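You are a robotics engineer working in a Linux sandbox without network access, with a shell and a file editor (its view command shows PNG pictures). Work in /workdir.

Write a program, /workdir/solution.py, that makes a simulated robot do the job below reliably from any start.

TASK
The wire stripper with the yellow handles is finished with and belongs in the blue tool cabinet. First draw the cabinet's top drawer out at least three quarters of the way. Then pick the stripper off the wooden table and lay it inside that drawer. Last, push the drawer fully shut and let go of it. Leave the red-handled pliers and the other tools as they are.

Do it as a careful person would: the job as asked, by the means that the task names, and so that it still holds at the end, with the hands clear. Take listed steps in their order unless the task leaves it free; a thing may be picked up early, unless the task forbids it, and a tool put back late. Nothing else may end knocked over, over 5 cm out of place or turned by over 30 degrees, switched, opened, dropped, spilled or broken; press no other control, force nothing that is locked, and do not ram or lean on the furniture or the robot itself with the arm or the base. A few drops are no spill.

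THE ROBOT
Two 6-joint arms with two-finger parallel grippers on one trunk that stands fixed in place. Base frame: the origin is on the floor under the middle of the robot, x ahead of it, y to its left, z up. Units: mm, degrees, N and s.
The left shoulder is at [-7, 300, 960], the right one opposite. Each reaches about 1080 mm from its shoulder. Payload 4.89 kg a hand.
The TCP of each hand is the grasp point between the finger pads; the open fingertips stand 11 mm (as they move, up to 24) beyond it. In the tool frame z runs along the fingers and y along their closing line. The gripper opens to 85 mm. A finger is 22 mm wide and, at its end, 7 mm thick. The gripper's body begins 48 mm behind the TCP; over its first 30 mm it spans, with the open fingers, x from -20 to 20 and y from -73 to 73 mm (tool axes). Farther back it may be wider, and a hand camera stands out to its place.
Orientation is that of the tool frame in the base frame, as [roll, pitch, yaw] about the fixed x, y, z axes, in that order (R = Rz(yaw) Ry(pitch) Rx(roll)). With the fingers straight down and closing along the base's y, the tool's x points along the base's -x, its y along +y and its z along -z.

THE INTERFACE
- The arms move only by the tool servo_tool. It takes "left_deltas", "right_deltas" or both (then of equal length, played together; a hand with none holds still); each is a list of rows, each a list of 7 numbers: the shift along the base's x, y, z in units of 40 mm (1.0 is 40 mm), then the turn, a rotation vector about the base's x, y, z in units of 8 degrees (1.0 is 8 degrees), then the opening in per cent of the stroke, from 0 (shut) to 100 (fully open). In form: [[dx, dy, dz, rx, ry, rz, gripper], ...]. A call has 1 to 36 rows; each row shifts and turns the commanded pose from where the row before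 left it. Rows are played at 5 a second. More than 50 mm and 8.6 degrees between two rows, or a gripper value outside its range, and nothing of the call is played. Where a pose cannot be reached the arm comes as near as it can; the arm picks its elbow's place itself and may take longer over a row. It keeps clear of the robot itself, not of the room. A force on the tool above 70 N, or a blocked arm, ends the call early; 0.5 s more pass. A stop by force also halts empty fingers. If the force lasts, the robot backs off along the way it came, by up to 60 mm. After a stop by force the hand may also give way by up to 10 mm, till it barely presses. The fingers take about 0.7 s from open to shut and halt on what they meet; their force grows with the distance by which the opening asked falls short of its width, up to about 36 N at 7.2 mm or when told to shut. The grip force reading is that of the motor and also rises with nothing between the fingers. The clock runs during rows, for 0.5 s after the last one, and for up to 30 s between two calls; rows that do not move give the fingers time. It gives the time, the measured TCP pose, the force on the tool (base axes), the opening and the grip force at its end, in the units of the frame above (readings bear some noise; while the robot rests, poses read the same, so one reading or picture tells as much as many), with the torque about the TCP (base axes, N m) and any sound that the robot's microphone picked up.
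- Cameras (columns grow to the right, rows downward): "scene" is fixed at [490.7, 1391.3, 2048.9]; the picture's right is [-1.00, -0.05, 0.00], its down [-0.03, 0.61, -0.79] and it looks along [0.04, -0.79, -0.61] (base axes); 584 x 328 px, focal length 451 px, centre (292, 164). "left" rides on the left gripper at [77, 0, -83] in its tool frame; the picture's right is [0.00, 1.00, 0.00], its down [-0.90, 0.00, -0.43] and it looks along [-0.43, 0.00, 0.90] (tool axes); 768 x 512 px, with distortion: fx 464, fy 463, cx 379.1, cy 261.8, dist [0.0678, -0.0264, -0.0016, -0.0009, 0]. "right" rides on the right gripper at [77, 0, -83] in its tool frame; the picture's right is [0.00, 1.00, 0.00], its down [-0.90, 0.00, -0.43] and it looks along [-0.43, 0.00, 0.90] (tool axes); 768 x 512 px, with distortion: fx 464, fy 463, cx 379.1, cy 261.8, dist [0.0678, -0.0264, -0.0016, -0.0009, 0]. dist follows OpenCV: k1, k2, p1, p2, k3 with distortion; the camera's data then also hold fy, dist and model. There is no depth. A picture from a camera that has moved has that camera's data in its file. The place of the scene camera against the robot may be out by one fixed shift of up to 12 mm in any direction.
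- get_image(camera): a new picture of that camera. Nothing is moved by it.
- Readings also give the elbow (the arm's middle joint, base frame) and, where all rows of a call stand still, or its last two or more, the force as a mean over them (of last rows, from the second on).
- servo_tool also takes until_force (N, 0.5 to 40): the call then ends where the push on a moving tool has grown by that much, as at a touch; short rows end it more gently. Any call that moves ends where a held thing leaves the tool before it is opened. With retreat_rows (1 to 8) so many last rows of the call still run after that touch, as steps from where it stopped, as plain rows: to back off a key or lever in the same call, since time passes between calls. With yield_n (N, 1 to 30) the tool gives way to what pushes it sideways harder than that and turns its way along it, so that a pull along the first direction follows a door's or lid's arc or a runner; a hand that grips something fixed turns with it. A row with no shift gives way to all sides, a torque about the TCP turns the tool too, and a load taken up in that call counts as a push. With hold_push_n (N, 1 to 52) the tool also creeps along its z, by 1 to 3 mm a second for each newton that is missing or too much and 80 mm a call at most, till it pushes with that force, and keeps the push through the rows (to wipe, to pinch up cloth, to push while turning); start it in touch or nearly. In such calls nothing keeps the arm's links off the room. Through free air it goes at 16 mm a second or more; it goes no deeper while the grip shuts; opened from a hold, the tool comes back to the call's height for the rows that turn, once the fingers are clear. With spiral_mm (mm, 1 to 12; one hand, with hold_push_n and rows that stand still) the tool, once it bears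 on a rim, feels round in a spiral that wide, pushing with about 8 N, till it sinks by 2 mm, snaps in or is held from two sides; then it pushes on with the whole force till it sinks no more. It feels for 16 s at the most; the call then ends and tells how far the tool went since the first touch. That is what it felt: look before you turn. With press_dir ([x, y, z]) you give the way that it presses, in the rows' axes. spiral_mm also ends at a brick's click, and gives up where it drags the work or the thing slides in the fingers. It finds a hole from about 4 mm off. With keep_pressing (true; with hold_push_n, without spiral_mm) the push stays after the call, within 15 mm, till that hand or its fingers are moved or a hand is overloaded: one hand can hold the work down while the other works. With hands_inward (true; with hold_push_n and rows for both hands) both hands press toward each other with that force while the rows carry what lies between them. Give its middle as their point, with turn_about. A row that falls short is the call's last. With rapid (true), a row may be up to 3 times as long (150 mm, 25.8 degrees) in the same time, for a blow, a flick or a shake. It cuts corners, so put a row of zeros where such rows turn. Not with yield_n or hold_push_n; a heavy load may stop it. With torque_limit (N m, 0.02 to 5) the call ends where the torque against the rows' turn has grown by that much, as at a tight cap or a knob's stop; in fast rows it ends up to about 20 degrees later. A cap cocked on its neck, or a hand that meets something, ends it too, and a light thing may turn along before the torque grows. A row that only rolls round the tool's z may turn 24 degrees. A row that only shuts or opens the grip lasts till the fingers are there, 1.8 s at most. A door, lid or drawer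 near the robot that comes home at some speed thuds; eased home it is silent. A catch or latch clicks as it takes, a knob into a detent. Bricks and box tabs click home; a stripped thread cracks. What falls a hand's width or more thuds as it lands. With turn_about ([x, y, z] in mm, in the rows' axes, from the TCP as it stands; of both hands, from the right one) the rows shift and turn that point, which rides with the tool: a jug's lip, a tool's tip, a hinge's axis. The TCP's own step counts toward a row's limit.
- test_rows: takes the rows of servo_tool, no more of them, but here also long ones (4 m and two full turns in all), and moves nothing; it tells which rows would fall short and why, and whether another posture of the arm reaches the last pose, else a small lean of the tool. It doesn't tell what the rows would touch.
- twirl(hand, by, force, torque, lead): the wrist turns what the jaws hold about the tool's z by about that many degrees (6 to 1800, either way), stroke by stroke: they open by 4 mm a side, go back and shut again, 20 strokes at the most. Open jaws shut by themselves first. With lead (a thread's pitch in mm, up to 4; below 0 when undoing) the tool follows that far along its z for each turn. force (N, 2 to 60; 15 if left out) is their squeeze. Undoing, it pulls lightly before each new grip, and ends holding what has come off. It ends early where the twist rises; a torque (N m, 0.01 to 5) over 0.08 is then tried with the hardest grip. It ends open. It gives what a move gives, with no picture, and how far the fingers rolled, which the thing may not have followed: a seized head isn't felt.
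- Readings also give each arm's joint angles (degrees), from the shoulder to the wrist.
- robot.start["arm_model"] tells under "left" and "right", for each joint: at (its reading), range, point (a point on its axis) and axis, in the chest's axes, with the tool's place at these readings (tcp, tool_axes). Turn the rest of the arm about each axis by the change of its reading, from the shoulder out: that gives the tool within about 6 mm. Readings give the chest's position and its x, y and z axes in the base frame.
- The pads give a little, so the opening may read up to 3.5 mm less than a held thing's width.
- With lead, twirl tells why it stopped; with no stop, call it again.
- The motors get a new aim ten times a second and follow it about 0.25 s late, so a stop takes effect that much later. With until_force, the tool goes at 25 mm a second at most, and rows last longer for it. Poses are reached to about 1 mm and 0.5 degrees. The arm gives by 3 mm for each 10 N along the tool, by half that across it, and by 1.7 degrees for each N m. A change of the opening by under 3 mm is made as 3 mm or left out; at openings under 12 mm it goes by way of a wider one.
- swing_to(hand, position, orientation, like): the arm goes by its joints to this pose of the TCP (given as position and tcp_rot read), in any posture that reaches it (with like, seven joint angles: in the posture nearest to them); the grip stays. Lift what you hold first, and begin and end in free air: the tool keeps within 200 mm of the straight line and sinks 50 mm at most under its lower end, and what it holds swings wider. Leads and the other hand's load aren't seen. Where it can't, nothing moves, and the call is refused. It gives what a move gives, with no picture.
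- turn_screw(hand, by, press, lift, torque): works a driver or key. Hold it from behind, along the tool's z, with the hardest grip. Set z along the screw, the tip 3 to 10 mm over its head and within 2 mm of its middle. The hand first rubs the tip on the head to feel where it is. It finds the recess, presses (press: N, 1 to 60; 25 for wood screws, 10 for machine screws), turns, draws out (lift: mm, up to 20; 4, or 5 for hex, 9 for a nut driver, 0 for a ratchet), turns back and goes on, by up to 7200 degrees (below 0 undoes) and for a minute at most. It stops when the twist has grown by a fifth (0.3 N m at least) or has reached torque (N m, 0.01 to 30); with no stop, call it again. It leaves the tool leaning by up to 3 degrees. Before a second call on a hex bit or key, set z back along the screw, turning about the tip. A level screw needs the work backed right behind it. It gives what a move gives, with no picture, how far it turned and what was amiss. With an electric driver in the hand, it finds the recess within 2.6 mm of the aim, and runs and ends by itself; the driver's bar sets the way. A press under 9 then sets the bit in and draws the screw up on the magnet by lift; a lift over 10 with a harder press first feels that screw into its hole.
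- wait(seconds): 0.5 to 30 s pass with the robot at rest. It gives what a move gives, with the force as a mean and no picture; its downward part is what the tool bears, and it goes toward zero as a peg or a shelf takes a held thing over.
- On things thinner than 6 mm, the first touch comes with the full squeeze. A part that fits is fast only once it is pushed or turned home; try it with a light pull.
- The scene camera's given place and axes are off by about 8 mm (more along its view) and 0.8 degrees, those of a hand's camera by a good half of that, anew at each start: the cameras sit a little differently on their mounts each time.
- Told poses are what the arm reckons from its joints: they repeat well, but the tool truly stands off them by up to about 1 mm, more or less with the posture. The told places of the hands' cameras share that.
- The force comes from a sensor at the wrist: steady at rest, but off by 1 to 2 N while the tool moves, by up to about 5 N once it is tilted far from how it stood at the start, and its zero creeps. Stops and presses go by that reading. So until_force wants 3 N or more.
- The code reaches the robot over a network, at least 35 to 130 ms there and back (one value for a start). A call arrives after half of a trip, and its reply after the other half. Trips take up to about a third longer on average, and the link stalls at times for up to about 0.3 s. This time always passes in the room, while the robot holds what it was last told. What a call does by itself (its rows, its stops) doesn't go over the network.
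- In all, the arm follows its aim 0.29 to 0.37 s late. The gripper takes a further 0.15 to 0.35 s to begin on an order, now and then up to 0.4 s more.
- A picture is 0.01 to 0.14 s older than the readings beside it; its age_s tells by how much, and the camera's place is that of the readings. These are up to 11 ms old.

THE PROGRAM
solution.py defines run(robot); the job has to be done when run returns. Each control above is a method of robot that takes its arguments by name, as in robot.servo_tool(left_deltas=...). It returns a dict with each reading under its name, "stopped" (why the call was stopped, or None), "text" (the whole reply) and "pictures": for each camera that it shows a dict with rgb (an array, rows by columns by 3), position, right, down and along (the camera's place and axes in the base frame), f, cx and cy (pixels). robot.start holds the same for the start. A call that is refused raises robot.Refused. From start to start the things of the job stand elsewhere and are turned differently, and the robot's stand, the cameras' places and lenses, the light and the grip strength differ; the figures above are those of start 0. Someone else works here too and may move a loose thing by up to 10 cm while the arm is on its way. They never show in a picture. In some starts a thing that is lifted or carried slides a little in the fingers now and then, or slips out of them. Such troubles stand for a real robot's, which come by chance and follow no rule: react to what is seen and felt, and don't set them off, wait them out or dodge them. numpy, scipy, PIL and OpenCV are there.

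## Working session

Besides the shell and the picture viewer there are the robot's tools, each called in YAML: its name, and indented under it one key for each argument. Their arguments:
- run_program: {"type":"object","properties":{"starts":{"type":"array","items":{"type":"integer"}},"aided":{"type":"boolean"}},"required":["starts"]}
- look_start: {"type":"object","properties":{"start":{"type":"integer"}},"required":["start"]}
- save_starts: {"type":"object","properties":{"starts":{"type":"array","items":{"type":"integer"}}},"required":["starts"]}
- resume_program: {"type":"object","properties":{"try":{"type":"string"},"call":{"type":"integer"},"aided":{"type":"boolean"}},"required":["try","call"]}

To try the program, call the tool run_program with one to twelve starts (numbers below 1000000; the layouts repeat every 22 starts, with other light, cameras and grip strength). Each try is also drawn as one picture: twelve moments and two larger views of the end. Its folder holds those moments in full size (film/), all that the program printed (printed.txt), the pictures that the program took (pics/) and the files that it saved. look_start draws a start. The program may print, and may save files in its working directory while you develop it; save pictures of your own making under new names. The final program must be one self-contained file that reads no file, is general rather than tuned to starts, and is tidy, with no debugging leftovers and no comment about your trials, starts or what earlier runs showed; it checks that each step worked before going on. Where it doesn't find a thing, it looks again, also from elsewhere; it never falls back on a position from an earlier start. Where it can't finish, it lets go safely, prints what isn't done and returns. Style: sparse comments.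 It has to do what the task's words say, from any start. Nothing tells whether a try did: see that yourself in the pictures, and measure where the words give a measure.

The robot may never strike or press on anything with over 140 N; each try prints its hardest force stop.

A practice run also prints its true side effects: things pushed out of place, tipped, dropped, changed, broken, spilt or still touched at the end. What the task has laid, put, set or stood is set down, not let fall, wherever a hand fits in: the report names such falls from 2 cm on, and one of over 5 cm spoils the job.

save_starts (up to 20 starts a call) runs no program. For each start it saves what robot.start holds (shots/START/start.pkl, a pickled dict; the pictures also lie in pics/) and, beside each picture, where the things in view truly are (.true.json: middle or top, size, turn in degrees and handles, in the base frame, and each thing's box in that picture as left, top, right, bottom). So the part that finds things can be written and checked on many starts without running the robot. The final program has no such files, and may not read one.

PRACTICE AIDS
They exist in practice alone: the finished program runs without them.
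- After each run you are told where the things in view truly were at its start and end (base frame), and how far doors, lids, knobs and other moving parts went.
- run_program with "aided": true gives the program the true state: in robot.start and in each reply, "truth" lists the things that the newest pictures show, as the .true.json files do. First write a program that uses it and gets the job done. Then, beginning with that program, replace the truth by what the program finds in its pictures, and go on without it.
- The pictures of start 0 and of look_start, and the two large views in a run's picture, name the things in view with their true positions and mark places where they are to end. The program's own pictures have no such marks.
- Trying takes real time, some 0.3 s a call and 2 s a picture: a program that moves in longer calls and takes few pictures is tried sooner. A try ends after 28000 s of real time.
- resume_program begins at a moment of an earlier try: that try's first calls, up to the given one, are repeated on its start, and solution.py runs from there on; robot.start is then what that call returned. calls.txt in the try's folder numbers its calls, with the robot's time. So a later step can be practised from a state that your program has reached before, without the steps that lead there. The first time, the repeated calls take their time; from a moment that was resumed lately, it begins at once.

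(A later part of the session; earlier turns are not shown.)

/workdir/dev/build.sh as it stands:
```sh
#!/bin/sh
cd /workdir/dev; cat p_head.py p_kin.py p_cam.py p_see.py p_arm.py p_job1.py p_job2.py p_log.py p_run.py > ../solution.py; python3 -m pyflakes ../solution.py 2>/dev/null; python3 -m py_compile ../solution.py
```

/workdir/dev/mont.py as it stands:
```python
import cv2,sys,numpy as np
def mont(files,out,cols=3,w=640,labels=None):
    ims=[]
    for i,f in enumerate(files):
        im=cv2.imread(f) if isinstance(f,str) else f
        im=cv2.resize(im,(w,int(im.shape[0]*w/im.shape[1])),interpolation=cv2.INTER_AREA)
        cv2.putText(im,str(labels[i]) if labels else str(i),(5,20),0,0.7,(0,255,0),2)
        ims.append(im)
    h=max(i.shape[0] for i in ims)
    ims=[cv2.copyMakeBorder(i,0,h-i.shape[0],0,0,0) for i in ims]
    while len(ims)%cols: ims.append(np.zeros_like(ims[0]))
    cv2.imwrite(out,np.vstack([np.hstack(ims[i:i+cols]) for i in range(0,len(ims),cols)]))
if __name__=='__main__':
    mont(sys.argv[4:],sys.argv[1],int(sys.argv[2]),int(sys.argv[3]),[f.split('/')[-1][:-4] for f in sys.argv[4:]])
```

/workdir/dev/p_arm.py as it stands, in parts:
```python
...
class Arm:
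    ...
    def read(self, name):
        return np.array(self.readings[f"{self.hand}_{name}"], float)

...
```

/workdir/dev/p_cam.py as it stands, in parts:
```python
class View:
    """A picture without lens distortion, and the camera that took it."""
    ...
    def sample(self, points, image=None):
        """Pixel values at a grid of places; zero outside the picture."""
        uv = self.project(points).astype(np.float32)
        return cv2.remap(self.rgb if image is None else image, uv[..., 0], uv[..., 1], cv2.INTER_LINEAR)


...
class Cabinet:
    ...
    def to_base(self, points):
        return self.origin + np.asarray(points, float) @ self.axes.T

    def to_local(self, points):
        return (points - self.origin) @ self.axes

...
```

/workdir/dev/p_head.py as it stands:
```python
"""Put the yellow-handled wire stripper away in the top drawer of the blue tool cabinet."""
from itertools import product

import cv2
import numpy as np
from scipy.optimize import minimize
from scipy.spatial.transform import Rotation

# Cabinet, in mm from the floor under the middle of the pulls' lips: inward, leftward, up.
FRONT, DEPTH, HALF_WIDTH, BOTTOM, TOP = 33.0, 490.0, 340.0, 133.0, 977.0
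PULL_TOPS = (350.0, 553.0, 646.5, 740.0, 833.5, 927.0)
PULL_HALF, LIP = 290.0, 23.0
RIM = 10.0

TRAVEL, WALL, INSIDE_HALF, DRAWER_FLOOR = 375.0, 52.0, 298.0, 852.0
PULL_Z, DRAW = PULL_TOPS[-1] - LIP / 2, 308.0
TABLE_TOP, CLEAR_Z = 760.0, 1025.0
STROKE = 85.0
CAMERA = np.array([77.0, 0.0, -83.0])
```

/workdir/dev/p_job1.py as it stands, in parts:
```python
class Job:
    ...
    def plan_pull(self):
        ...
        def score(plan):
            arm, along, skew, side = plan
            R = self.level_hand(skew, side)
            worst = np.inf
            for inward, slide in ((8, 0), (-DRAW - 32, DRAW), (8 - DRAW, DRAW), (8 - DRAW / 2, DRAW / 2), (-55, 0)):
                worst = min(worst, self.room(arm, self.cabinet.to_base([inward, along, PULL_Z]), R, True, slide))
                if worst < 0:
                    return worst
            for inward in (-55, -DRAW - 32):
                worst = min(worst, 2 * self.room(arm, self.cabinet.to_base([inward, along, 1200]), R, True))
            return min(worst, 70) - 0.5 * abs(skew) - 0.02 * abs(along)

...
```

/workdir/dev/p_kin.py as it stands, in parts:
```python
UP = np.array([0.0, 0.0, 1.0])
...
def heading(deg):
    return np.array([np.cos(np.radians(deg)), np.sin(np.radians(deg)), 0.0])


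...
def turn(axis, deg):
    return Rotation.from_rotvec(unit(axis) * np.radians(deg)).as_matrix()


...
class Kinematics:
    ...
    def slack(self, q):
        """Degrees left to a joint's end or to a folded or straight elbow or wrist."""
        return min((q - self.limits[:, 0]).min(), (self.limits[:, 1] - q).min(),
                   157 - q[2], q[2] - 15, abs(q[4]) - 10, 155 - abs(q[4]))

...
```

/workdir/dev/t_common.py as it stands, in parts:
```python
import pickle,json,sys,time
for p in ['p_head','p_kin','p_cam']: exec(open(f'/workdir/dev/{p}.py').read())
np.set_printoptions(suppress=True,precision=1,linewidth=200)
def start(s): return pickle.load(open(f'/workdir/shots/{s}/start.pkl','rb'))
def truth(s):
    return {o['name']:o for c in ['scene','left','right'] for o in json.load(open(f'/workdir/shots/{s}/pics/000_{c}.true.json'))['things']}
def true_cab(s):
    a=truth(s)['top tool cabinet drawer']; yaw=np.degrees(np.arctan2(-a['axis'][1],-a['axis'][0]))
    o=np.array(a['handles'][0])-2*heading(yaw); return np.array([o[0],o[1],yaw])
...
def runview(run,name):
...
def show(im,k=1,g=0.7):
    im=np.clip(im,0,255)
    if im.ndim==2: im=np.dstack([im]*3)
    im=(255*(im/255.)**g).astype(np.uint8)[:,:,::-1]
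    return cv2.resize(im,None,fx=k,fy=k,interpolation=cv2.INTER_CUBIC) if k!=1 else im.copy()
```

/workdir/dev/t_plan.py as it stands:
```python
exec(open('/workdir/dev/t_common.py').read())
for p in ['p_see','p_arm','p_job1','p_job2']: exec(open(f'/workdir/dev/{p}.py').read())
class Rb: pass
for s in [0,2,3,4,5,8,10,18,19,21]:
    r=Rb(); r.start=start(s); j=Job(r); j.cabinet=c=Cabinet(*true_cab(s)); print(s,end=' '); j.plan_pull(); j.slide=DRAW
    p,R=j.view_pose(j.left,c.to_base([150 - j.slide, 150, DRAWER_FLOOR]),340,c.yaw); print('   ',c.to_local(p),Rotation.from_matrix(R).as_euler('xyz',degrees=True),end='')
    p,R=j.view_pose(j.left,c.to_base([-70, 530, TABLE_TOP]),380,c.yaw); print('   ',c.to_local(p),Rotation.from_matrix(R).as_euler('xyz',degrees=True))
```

View /workdir/dev/m.png

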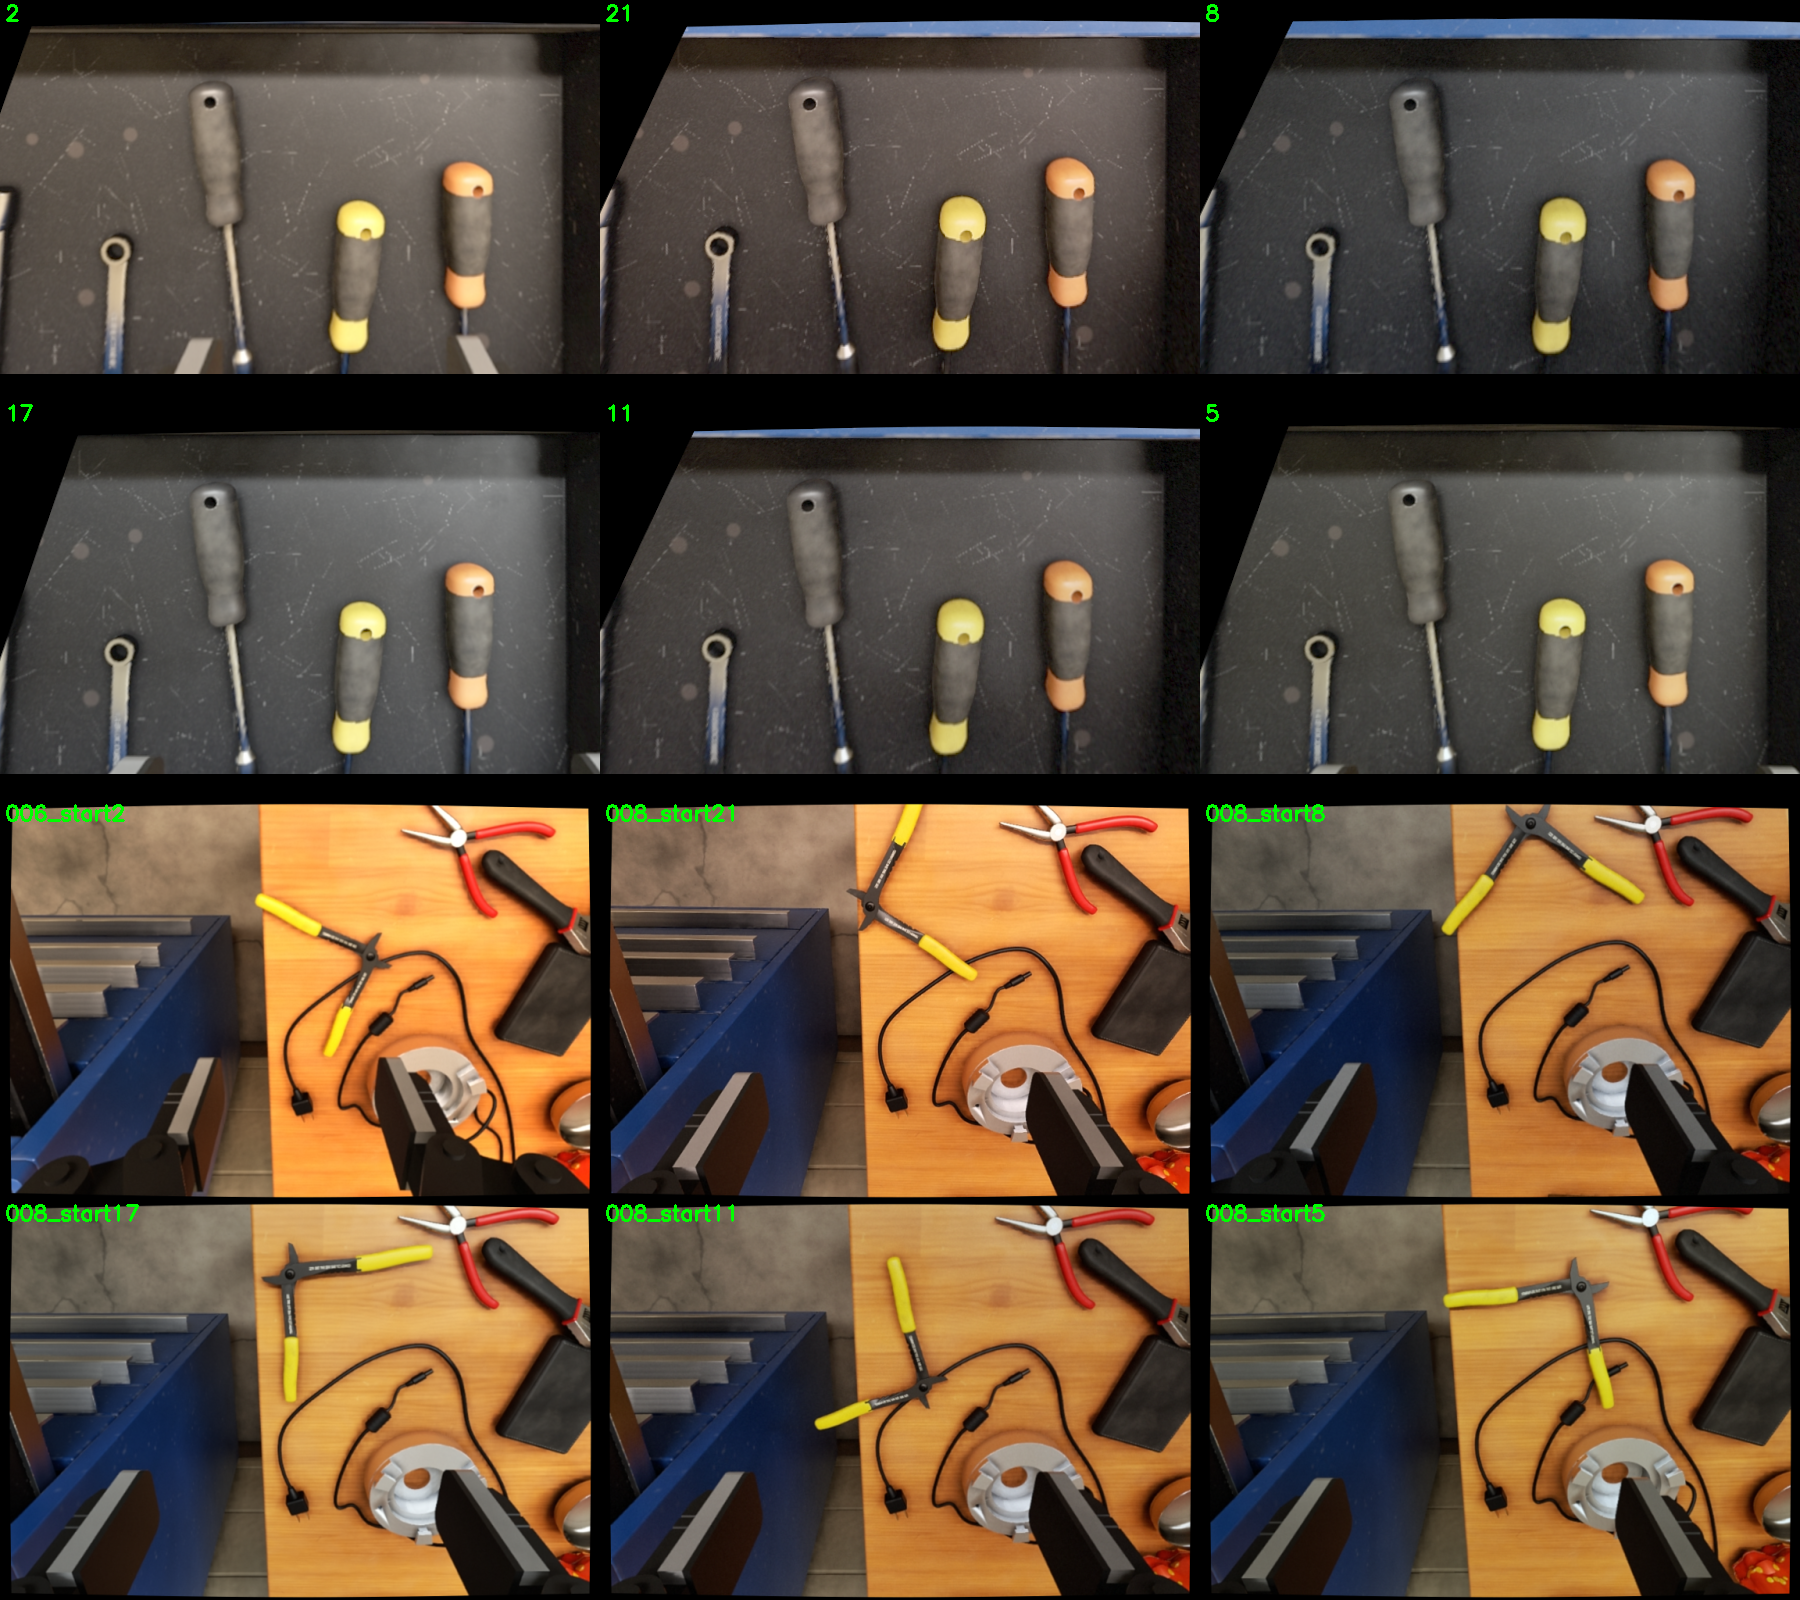

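```bash
cd /workdir/dev; cat > p_see.py <<'E'


def patch(xs, ys, z=0.0):
    return np.stack([*np.meshgrid(xs, ys, indexing="ij"), np.full((len(xs), len(ys)), z)], -1)


def square(half):
    span = np.arange(-half, half + 1, CELL)
    return patch(span, span)


def in_grip(offsets, way, margin):
    return ((abs(offsets @ way) < GRIP_LENGTH / 2 + margin)
            & (abs(offsets @ np.cross(UP, way)) < GRIP_WIDTH / 2 + margin))


def hue(rgb):
    """From 0 for red to near 1 for yellow, and how strong that colour is."""
    r, g, b = np.moveaxis(rgb, -1, 0)
    return (g - b) / (abs(r - b) + 20), (r - b) / (r + 30)


def find_grips(view, centre, half):
    """Middle and direction of each yellow bar of a grip's size, on a level square."""
    places, offsets = centre + square(half), square(46)
    tone, strength = hue(view.sample(places))
    yellow = np.clip((tone - 0.64) / 0.12, 0, 1) * np.clip((strength - 0.2) / 0.1, 0, 1)
    ways = [heading(yaw) for yaw in range(0, 180, 6)]
    scores = []
    for way in ways:
        core, ring = in_grip(offsets, way, -2), in_grip(offsets, way, 8) & ~in_grip(offsets, way, 3)
        scores.append(cv2.filter2D(yellow, -1, core / core.sum() - ring / ring.sum(), borderType=cv2.BORDER_CONSTANT))
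    best, grips = np.max(scores, 0), []
    while best.max() > 0.45:
        peak = np.unravel_index(best.argmax(), best.shape)
        near = in_grip(places - places[peak], ways[np.argmax([score[peak] for score in scores])], 7)
        spread = np.cov(places[near].T, aweights=yellow[near])
        grips.append((np.average(places[near], 0, yellow[near]), np.linalg.eigh(spread)[1][:, -1]))
        best[near] = 0
    return grips


class Stripper:
    """Two grips that point away from one pivot."""

    def __init__(self, grips):
        self.middles, self.ways = (np.array(part) for part in zip(*grips))
        pivots = self.middles - GRIP_RADIUS * self.ways
        self.pivot, self.misfit = pivots.mean(0), np.linalg.norm(pivots[0] - pivots[1])
        self.centre = (self.pivot + self.middles.sum(0)) / 3

    def spine(self):
        """Points along the middle of both arms, from the jaws to the grips' ends."""
        ends = self.middles + (GRIP_LENGTH - GRIP_WIDTH) / 2 * self.ways
        return np.vstack([np.linspace(self.pivot - 22 * way, end, 14) for way, end in zip(self.ways, ends)])


def find_stripper(view, centre, half):
    pairs = [Stripper([(a, s * u), (b, t * v)])
             for (a, u), (b, v) in combinations(find_grips(view, centre, half), 2)
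             for s, t in product((1, -1), repeat=2)]
    return min((s for s in pairs if s.misfit < 30 and -0.55 < s.ways[0] @ s.ways[1] < 0.99),
               key=lambda s: s.misfit, default=None)
E
python3 - <<'E'
s=open('p_head.py').read()
s=s.replace("import product","import combinations, product")
s=s.rstrip()+"\nGRIP_LENGTH, GRIP_WIDTH, GRIP_RADIUS = 70.0, 14.0, 96.0\nCELL = 2.0\n"
open('p_head.py','w').write(s)
s=open('t_common.py').read()
s=s.replace("['p_head','p_kin','p_cam']","['p_head','p_kin','p_cam','p_see']")
open('t_common.py','w').write(s)
s=open('p_kin.py').read()
s=s.replace("155 - abs(q[4]))","2 * (154 - abs(q[4])))")
open('p_kin.py','w').write(s)
s=open('p_job1.py').read()
s=s.replace("min(worst, 70)","min(worst, 55)")
open('p_job1.py','w').write(s)
E
python3 t_plan.py | grep plan; cat > t3.py <<'E'
exec(open('/workdir/dev/t_common.py').read())
import glob,os
def tp(s):
    o=truth(s)['wire stripper']; return np.array(o['centre'])-53*heading(o['yaw'])+3*heading(o['yaw']+90)
for run in ['006_start2']+[f'008_start{s}' for s in (21,8,17,11,5)]:
    fs=sorted(os.path.basename(f)[:-4] for f in glob.glob(f'/workdir/runs/{run}/pics/*left.png'))
    s=int(run.split('start')[1]); v=runview(run,fs[3]); t=time.time()
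    c=tp(s); c[2]=768
    st=find_stripper(v,c,250)
    print(s,round(time.time()-t,2),None if st is None else (st.pivot-tp(s),round(st.misfit,1),round(np.degrees(np.arccos(st.ways[0]@st.ways[1])),1)))
    if st:
        for m,w in zip(st.middles,st.ways):
            P=m+square(46); to,sg=hue(v.sample(P)); a=in_grip(P-m,w,-3); b=in_grip(P-m,w,14)&~in_grip(P-m,w,5)&(sg>.3)
            print('    ',np.round(np.percentile(to[a],[10,50])*100),np.round(np.percentile(sg[a],[10,50])*100),np.round(np.percentile(to[b],[50,90])*100))
for s in range(40):
    v=View(start(s)['pictures']['scene']); t=time.time()
    g=find_grips(v,np.array([500,300,768.]),700)
    st=find_stripper(v,np.array([500,300,768.]),700)
    print(s,len(g),round(time.time()-t,2),None if st is None else (st.pivot-tp(s),round(st.misfit,1)))
E
python3 t3.py
```

```text
0 plan right (240, 0, 1) 50.2
2 plan left (0, -30, -1) 40.0
3 plan right (180, 0, 1) 51.4
4 plan left (120, -30, -1) 37.6
5 plan left (0, -30, -1) 40.0
8 plan right (180, 0, 1) 51.4
10 plan right (120, 0, 1) 52.6
18 plan right (180, 0, 1) 51.4
19 plan right (240, 20, 1) 11.877235783758021
21 plan right (240, 0, 1) 45.4431536673617
2 0.16 (array([ 4.6, -3.4,  2. ]), np.float64(5.9), np.float64(102.2))
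     [84. 87.] [58. 66.] [48. 56.]
     [83. 86.] [76. 78.] [43. 48.]
21 0.15 (array([ 4.2, -1.1,  0. ]), np.float64(20.0), np.float64(100.2))
     [74. 75.] [60. 70.] [44. 48.]
     [ 0. 78.] [ 0. 66.] [46. 48.]
8 0.15 (array([2.6, 1.3, 2. ]), np.float64(5.8), np.float64(102.4))
     [79. 81.] [62. 69.] [46. 49.]
     [79. 81.] [57. 67.] [43. 47.]
17 0.16 (array([2.6, 1.9, 2. ]), np.float64(6.4), np.float64(102.1))
     [82. 83.] [64. 71.] [50. 55.]
     [81. 82.] [52. 61.] [48. 50.]
11 0.15 (array([-1.8, -3.3,  0. ]), np.float64(5.7), np.float64(101.2))
     [80. 81.] [62. 70.] [47. 51.]
     [83. 84.] [72. 76.] [46. 50.]
5 0.15 (array([2.2, 0.2, 2. ]), np.float64(4.0), np.float64(106.1))
     [85. 86.] [54. 62.] [53. 55.]
     [86. 86.] [66. 71.] [43. 46.]
0 1 1.31 None
1 2 1.31 (array([ 8.1, -4.8,  2. ]), np.float64(6.2))
2 1 1.37 None
3 2 1.34 (array([15.4, -8.1,  2. ]), np.float64(4.6))
4 2 1.38 (array([ 7.9, 20.7,  2. ]), np.float64(4.7))
5 2 1.38 (array([-18.2,   1.5,   2. ]), np.float64(7.3))
6 2 1.34 (array([ 1.3, -9.4,  2. ]), np.float64(21.4))
7 2 1.35 (array([27.8, 13.3,  2. ]), np.float64(5.1))
8 2 1.38 (array([-8.8, -2.7,  2. ]), np.float64(20.4))
9 0 1.31 None
10 2 1.39 (array([-15.5,  -3.7,   2. ]), np.float64(21.3))
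11 2 1.34 (array([ 0.9, -8.7,  0. ]), np.float64(6.9))
12 1 1.33 None
13 2 1.29 (array([ 3.6, -5.7,  2. ]), np.float64(4.0))
14 1 1.31 None
15 0 1.26 None
16 2 1.31 (array([-29.1,  -2.7,   2. ]), np.float64(4.9))
17 1 1.3 None
18 2 1.31 (array([12.5, -8.9,  2. ]), np.float64(19.3))
19 2 1.27 (array([-14.9, -10. ,   2. ]), np.float64(6.1))
20 1 1.31 None
21 2 1.3 (array([-11. ,  -3.8,   0. ]), np.float64(9.1))
22 1 1.36 None
23 2 1.35 (array([ 6.6, -8.5,  2. ]), np.float64(5.4))
24 2 1.36 (array([-33.8,  66.3,   2. ]), np.float64(2.6))
25 2 1.33 (array([ 4.9, 33.3,  2. ]), np.float64(3.6))
26 2 1.41 (array([ -2.2, -33.9,   2. ]), np.float64(3.2))
27 2 1.32 (array([20.6,  3.5,  2. ]), np.float64(8.4))
28 1 1.27 None
29 2 1.32 (array([ 7. , -0.4,  2. ]), np.float64(6.5))
30 5 1.36 (array([-5. , -7.1,  2. ]), np.float64(6.9))
31 2 1.36 (array([ -7.2, -20.9,   0. ]), np.float64(18.6))
32 1 1.31 None
33 1 1.33 None
34 1 1.28 None
35 2 1.31 (array([ -5. , -20.3,   2. ]), np.float64(4.8))
36 2 1.29 (array([ 15. , -18.9,   2. ]), np.float64(6.5))
37 2 1.27 (array([ -5.7, -14.5,   0. ]), np.float64(6.0))
38 0 1.23 None
39 2 1.28 (array([ -0.5, -18.6,   2. ]), np.float64(6.9))
```

```bash
cd /workdir/dev; sed -i 's/(tone - 0.64) \/ 0.12/(tone - 0.6) \/ 0.12/' p_see.py; cat > t4.py <<'E'
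exec(open('/workdir/dev/t_common.py').read())
import glob,os
from mont import mont
from scipy.ndimage import median_filter
ims=[];lab=[]
for run in ['006_start2']+[f'008_start{s}' for s in (21,8,17,11,5)]:
    fs=sorted(os.path.basename(f)[:-4] for f in glob.glob(f'/workdir/runs/{run}/pics/*left.png'))
    s=int(run.split('start')[1]); cab=Cabinet(*true_cab(s)); sl=315 if s==2 else 307
    v=runview(run,fs[2])
    P=cab.to_base(patch(np.arange(-6,240,2.)+WALL-sl,np.arange(-120,304,2.),864))
    rgb=v.sample(P,cv2.GaussianBlur(v.rgb,(0,0),0.8))
    L=np.log(median_filter(rgb,(5,5,1))+8)
    g=cv2.GaussianBlur(L.mean(2),(0,0),1.0)
    du,dv=np.gradient(g)
    du-=median_filter(du,(1,61)); 
    e=np.hypot(du,dv)
    d=L-median_filter(L,(1,75,1))
    ims+=[show(rgb,1,.6),show(e*255/0.08,1,1),show(128+d*400,1,1)]; lab+=[s,'','']
mont(ims,'/workdir/dev/m.png',3,500,lab)
E
python3 t4.py
```

```text
(no output)
```

View /workdir/dev/m.png

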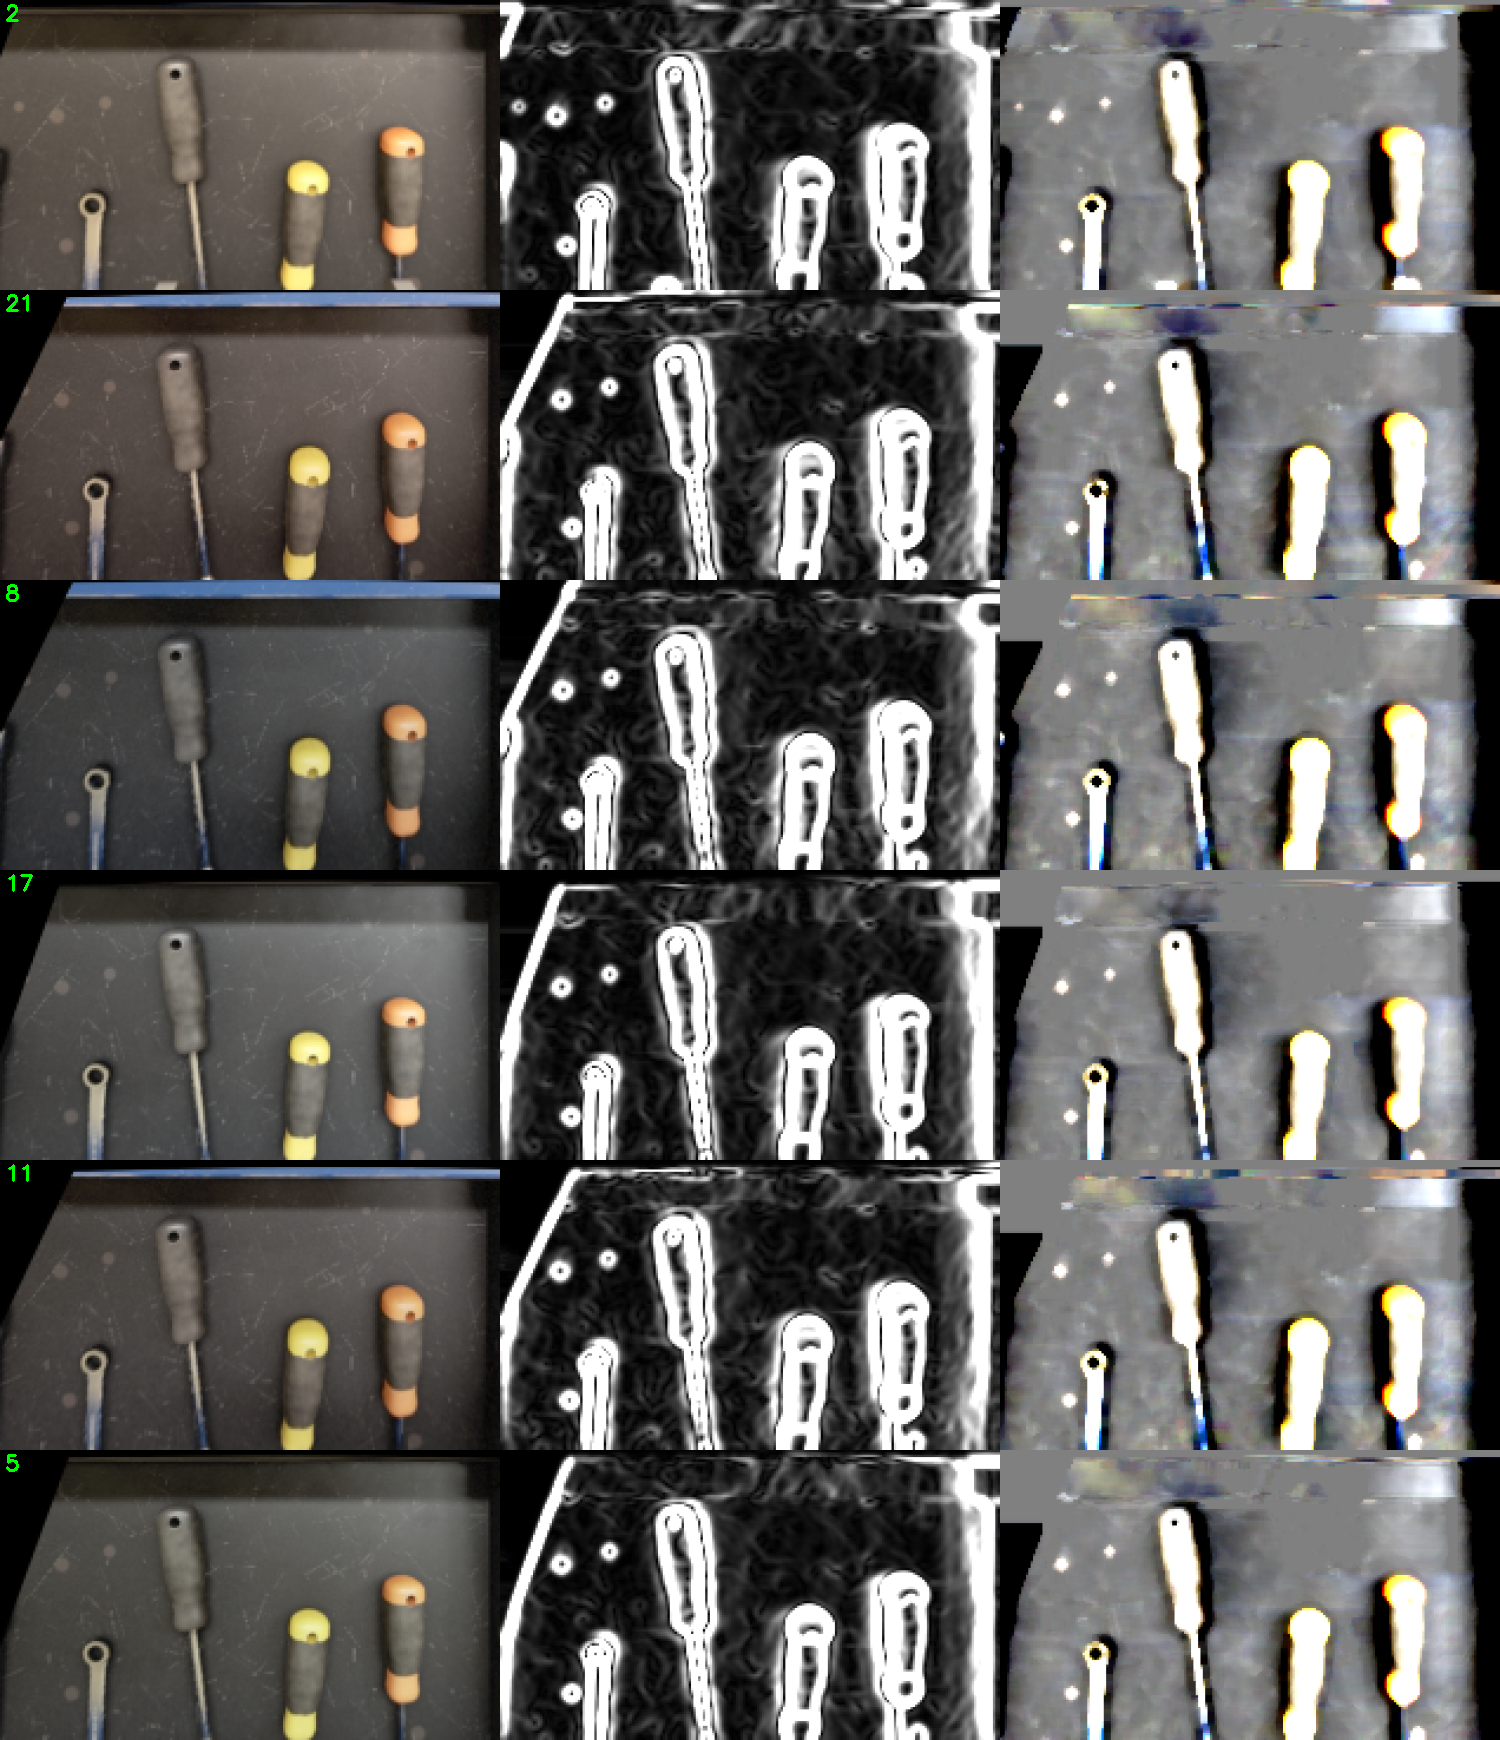

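```bash
cd /workdir/dev; cat >> p_see.py <<'E'


class Clutter:
    """Distances on a level grid to the cells that are taken."""

    def __init__(self, places, taken):
        self.places = places
        self.steps = np.array([places[1, 0], places[0, 1]]) - places[0, 0]
        self.distance = CELL * distance_transform_edt(~np.pad(taken, 1, constant_values=True)) - CELL / 2

    def room(self, points):
        cells = np.round((points - self.places[0, 0]) @ self.steps.T / CELL ** 2).astype(int) + 1
        return self.distance[tuple(np.moveaxis(cells.clip(0, np.array(self.distance.shape) - 1), -1, 0))]


def drawer_clutter(view, cabinet, slide):
    """Tools stand out as lighter than the floor to their sides; specks and scratches are too small."""
    places = cabinet.to_base(patch(np.arange(WALL - slide, 0, CELL), np.arange(-INSIDE_HALF, INSIDE_HALF, CELL),
                                   DRAWER_FLOOR + 12))
    rgb = median_filter(view.sample(places, cv2.GaussianBlur(view.rgb, (0, 0), 0.8)), (5, 5, 1))
    light = np.log(rgb + 8)
    taken = (light - median_filter(light, (1, 75, 1))).max(2) > 0.27
    taken[:5] = False
    labels, _ = label(taken)
    taken &= np.bincount(labels.ravel())[labels] * CELL ** 2 > 200
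    unseen = view.sample(places, np.ones(view.rgb.shape[:2], np.float32)) < 1
    return Clutter(places, taken | unseen)
E
sed -i 's/^from scipy.optimize/from scipy.ndimage import distance_transform_edt, label, median_filter\nfrom scipy.optimize/' p_head.py
cat > t5.py <<'E'
exec(open('/workdir/dev/t_common.py').read())
import glob,os
from mont import mont
ims=[];lab=[]
def best(cl,cab,slide,sp):
    fing=np.array([[x,y,0] for x in (-6,6) for y in (-22,22)],float); kn=np.array([[x,y,0] for x in (-20,20) for y in (-58,58)],float)
    spots=cl.places[::2,::2].reshape(-1,3); spots=spots[cl.room(spots)>20]; loc=cab.to_local(spots); spots=spots[(loc[:,1]>60)&(loc[:,0]<-90)]
    out=[]
    for yaw in range(0,360,5):
        R=turn(UP,yaw)
        room=cl.room(spots[:,None]+np.vstack([sp,fing])@R.T).min(1)-7
        k=cab.to_local(spots[:,None]+kn@R.T)
        room=np.minimum(room,np.minimum(k[...,0]-(WALL-slide),INSIDE_HALF-abs(k[...,1])).min(1)+5)
        i=room.argmax(); out.append((room[i],yaw,spots[i]))
    r,yaw,p=max(out,key=lambda o:o[0])
    return r,p+np.vstack([sp,fing,kn])@turn(UP,yaw).T
for run in ['006_start2']+[f'008_start{s}' for s in (21,8,17,11,5)]:
    fs=sorted(os.path.basename(f)[:-4] for f in glob.glob(f'/workdir/runs/{run}/pics/*left.png'))
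    s=int(run.split('start')[1]); cab=Cabinet(*true_cab(s)); sl=315 if s==2 else 307
    v=runview(run,fs[2]); t=time.time()
    cl=drawer_clutter(v,cab,sl); print(s,time.time()-t)
    for side in (1,-1):
        im=show(v.sample(cl.places),3,.6); m=cv2.resize((cl.distance[1:-1,1:-1]<0).astype(np.uint8),None,fx=3,fy=3,interpolation=0)>0; im[m,2]=200
        for r,col in ((78,(0,255,0)),(96,(255,255,0)),(112,(255,0,255))):
            ways=[heading(0),heading(side*102)]
            st=Stripper([(96*w-[r,0,0],w) for w in ways]); t=time.time()
            room,pts=best(cl,cab,sl,st.spine()); print('  ',side,r,round(room,1),round(time.time()-t,2),end='')
            for p in (pts-cl.places[0,0])@cl.steps.T/4*3: cv2.circle(im,(int(p[1]),int(p[0])),3,col,-1)
        print(); ims.append(im[:,330:]); lab.append(s)
mont(ims,'/workdir/dev/m.png',4,450,lab)
E
python3 t5.py
```

```text
2 0.11148977279663086
   1 78 14.4 0.2   1 96 14.0 0.14   1 112 14.0 0.14
   -1 78 18.8 0.14   -1 96 13.3 0.13   -1 112 11.8 0.14
21 0.10190176963806152
   1 78 12.6 0.11   1 96 12.0 0.11   1 112 12.1 0.11
   -1 78 18.0 0.11   -1 96 12.1 0.11   -1 112 10.4 0.11
8 0.1056983470916748
   1 78 13.3 0.12   1 96 12.0 0.11   1 112 12.1 0.11
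   -1 78 18.0 0.11   -1 96 12.0 0.11   -1 112 9.1 0.11
17 0.09760022163391113
   1 78 14.0 0.12   1 96 13.5 0.11   1 112 12.4 0.12
   -1 78 18.0 0.11   -1 96 13.3 0.13   -1 112 10.0 0.13
11 0.10316681861877441
   1 78 14.0 0.11   1 96 13.3 0.12   1 112 12.4 0.11
   -1 78 18.8 0.12   -1 96 13.3 0.11   -1 112 10.4 0.12
5 0.1013178825378418
   1 78 13.3 0.11   1 96 12.0 0.11   1 112 12.1 0.12
   -1 78 18.0 0.12   -1 96 12.0 0.12   -1 112 9.1 0.11
```

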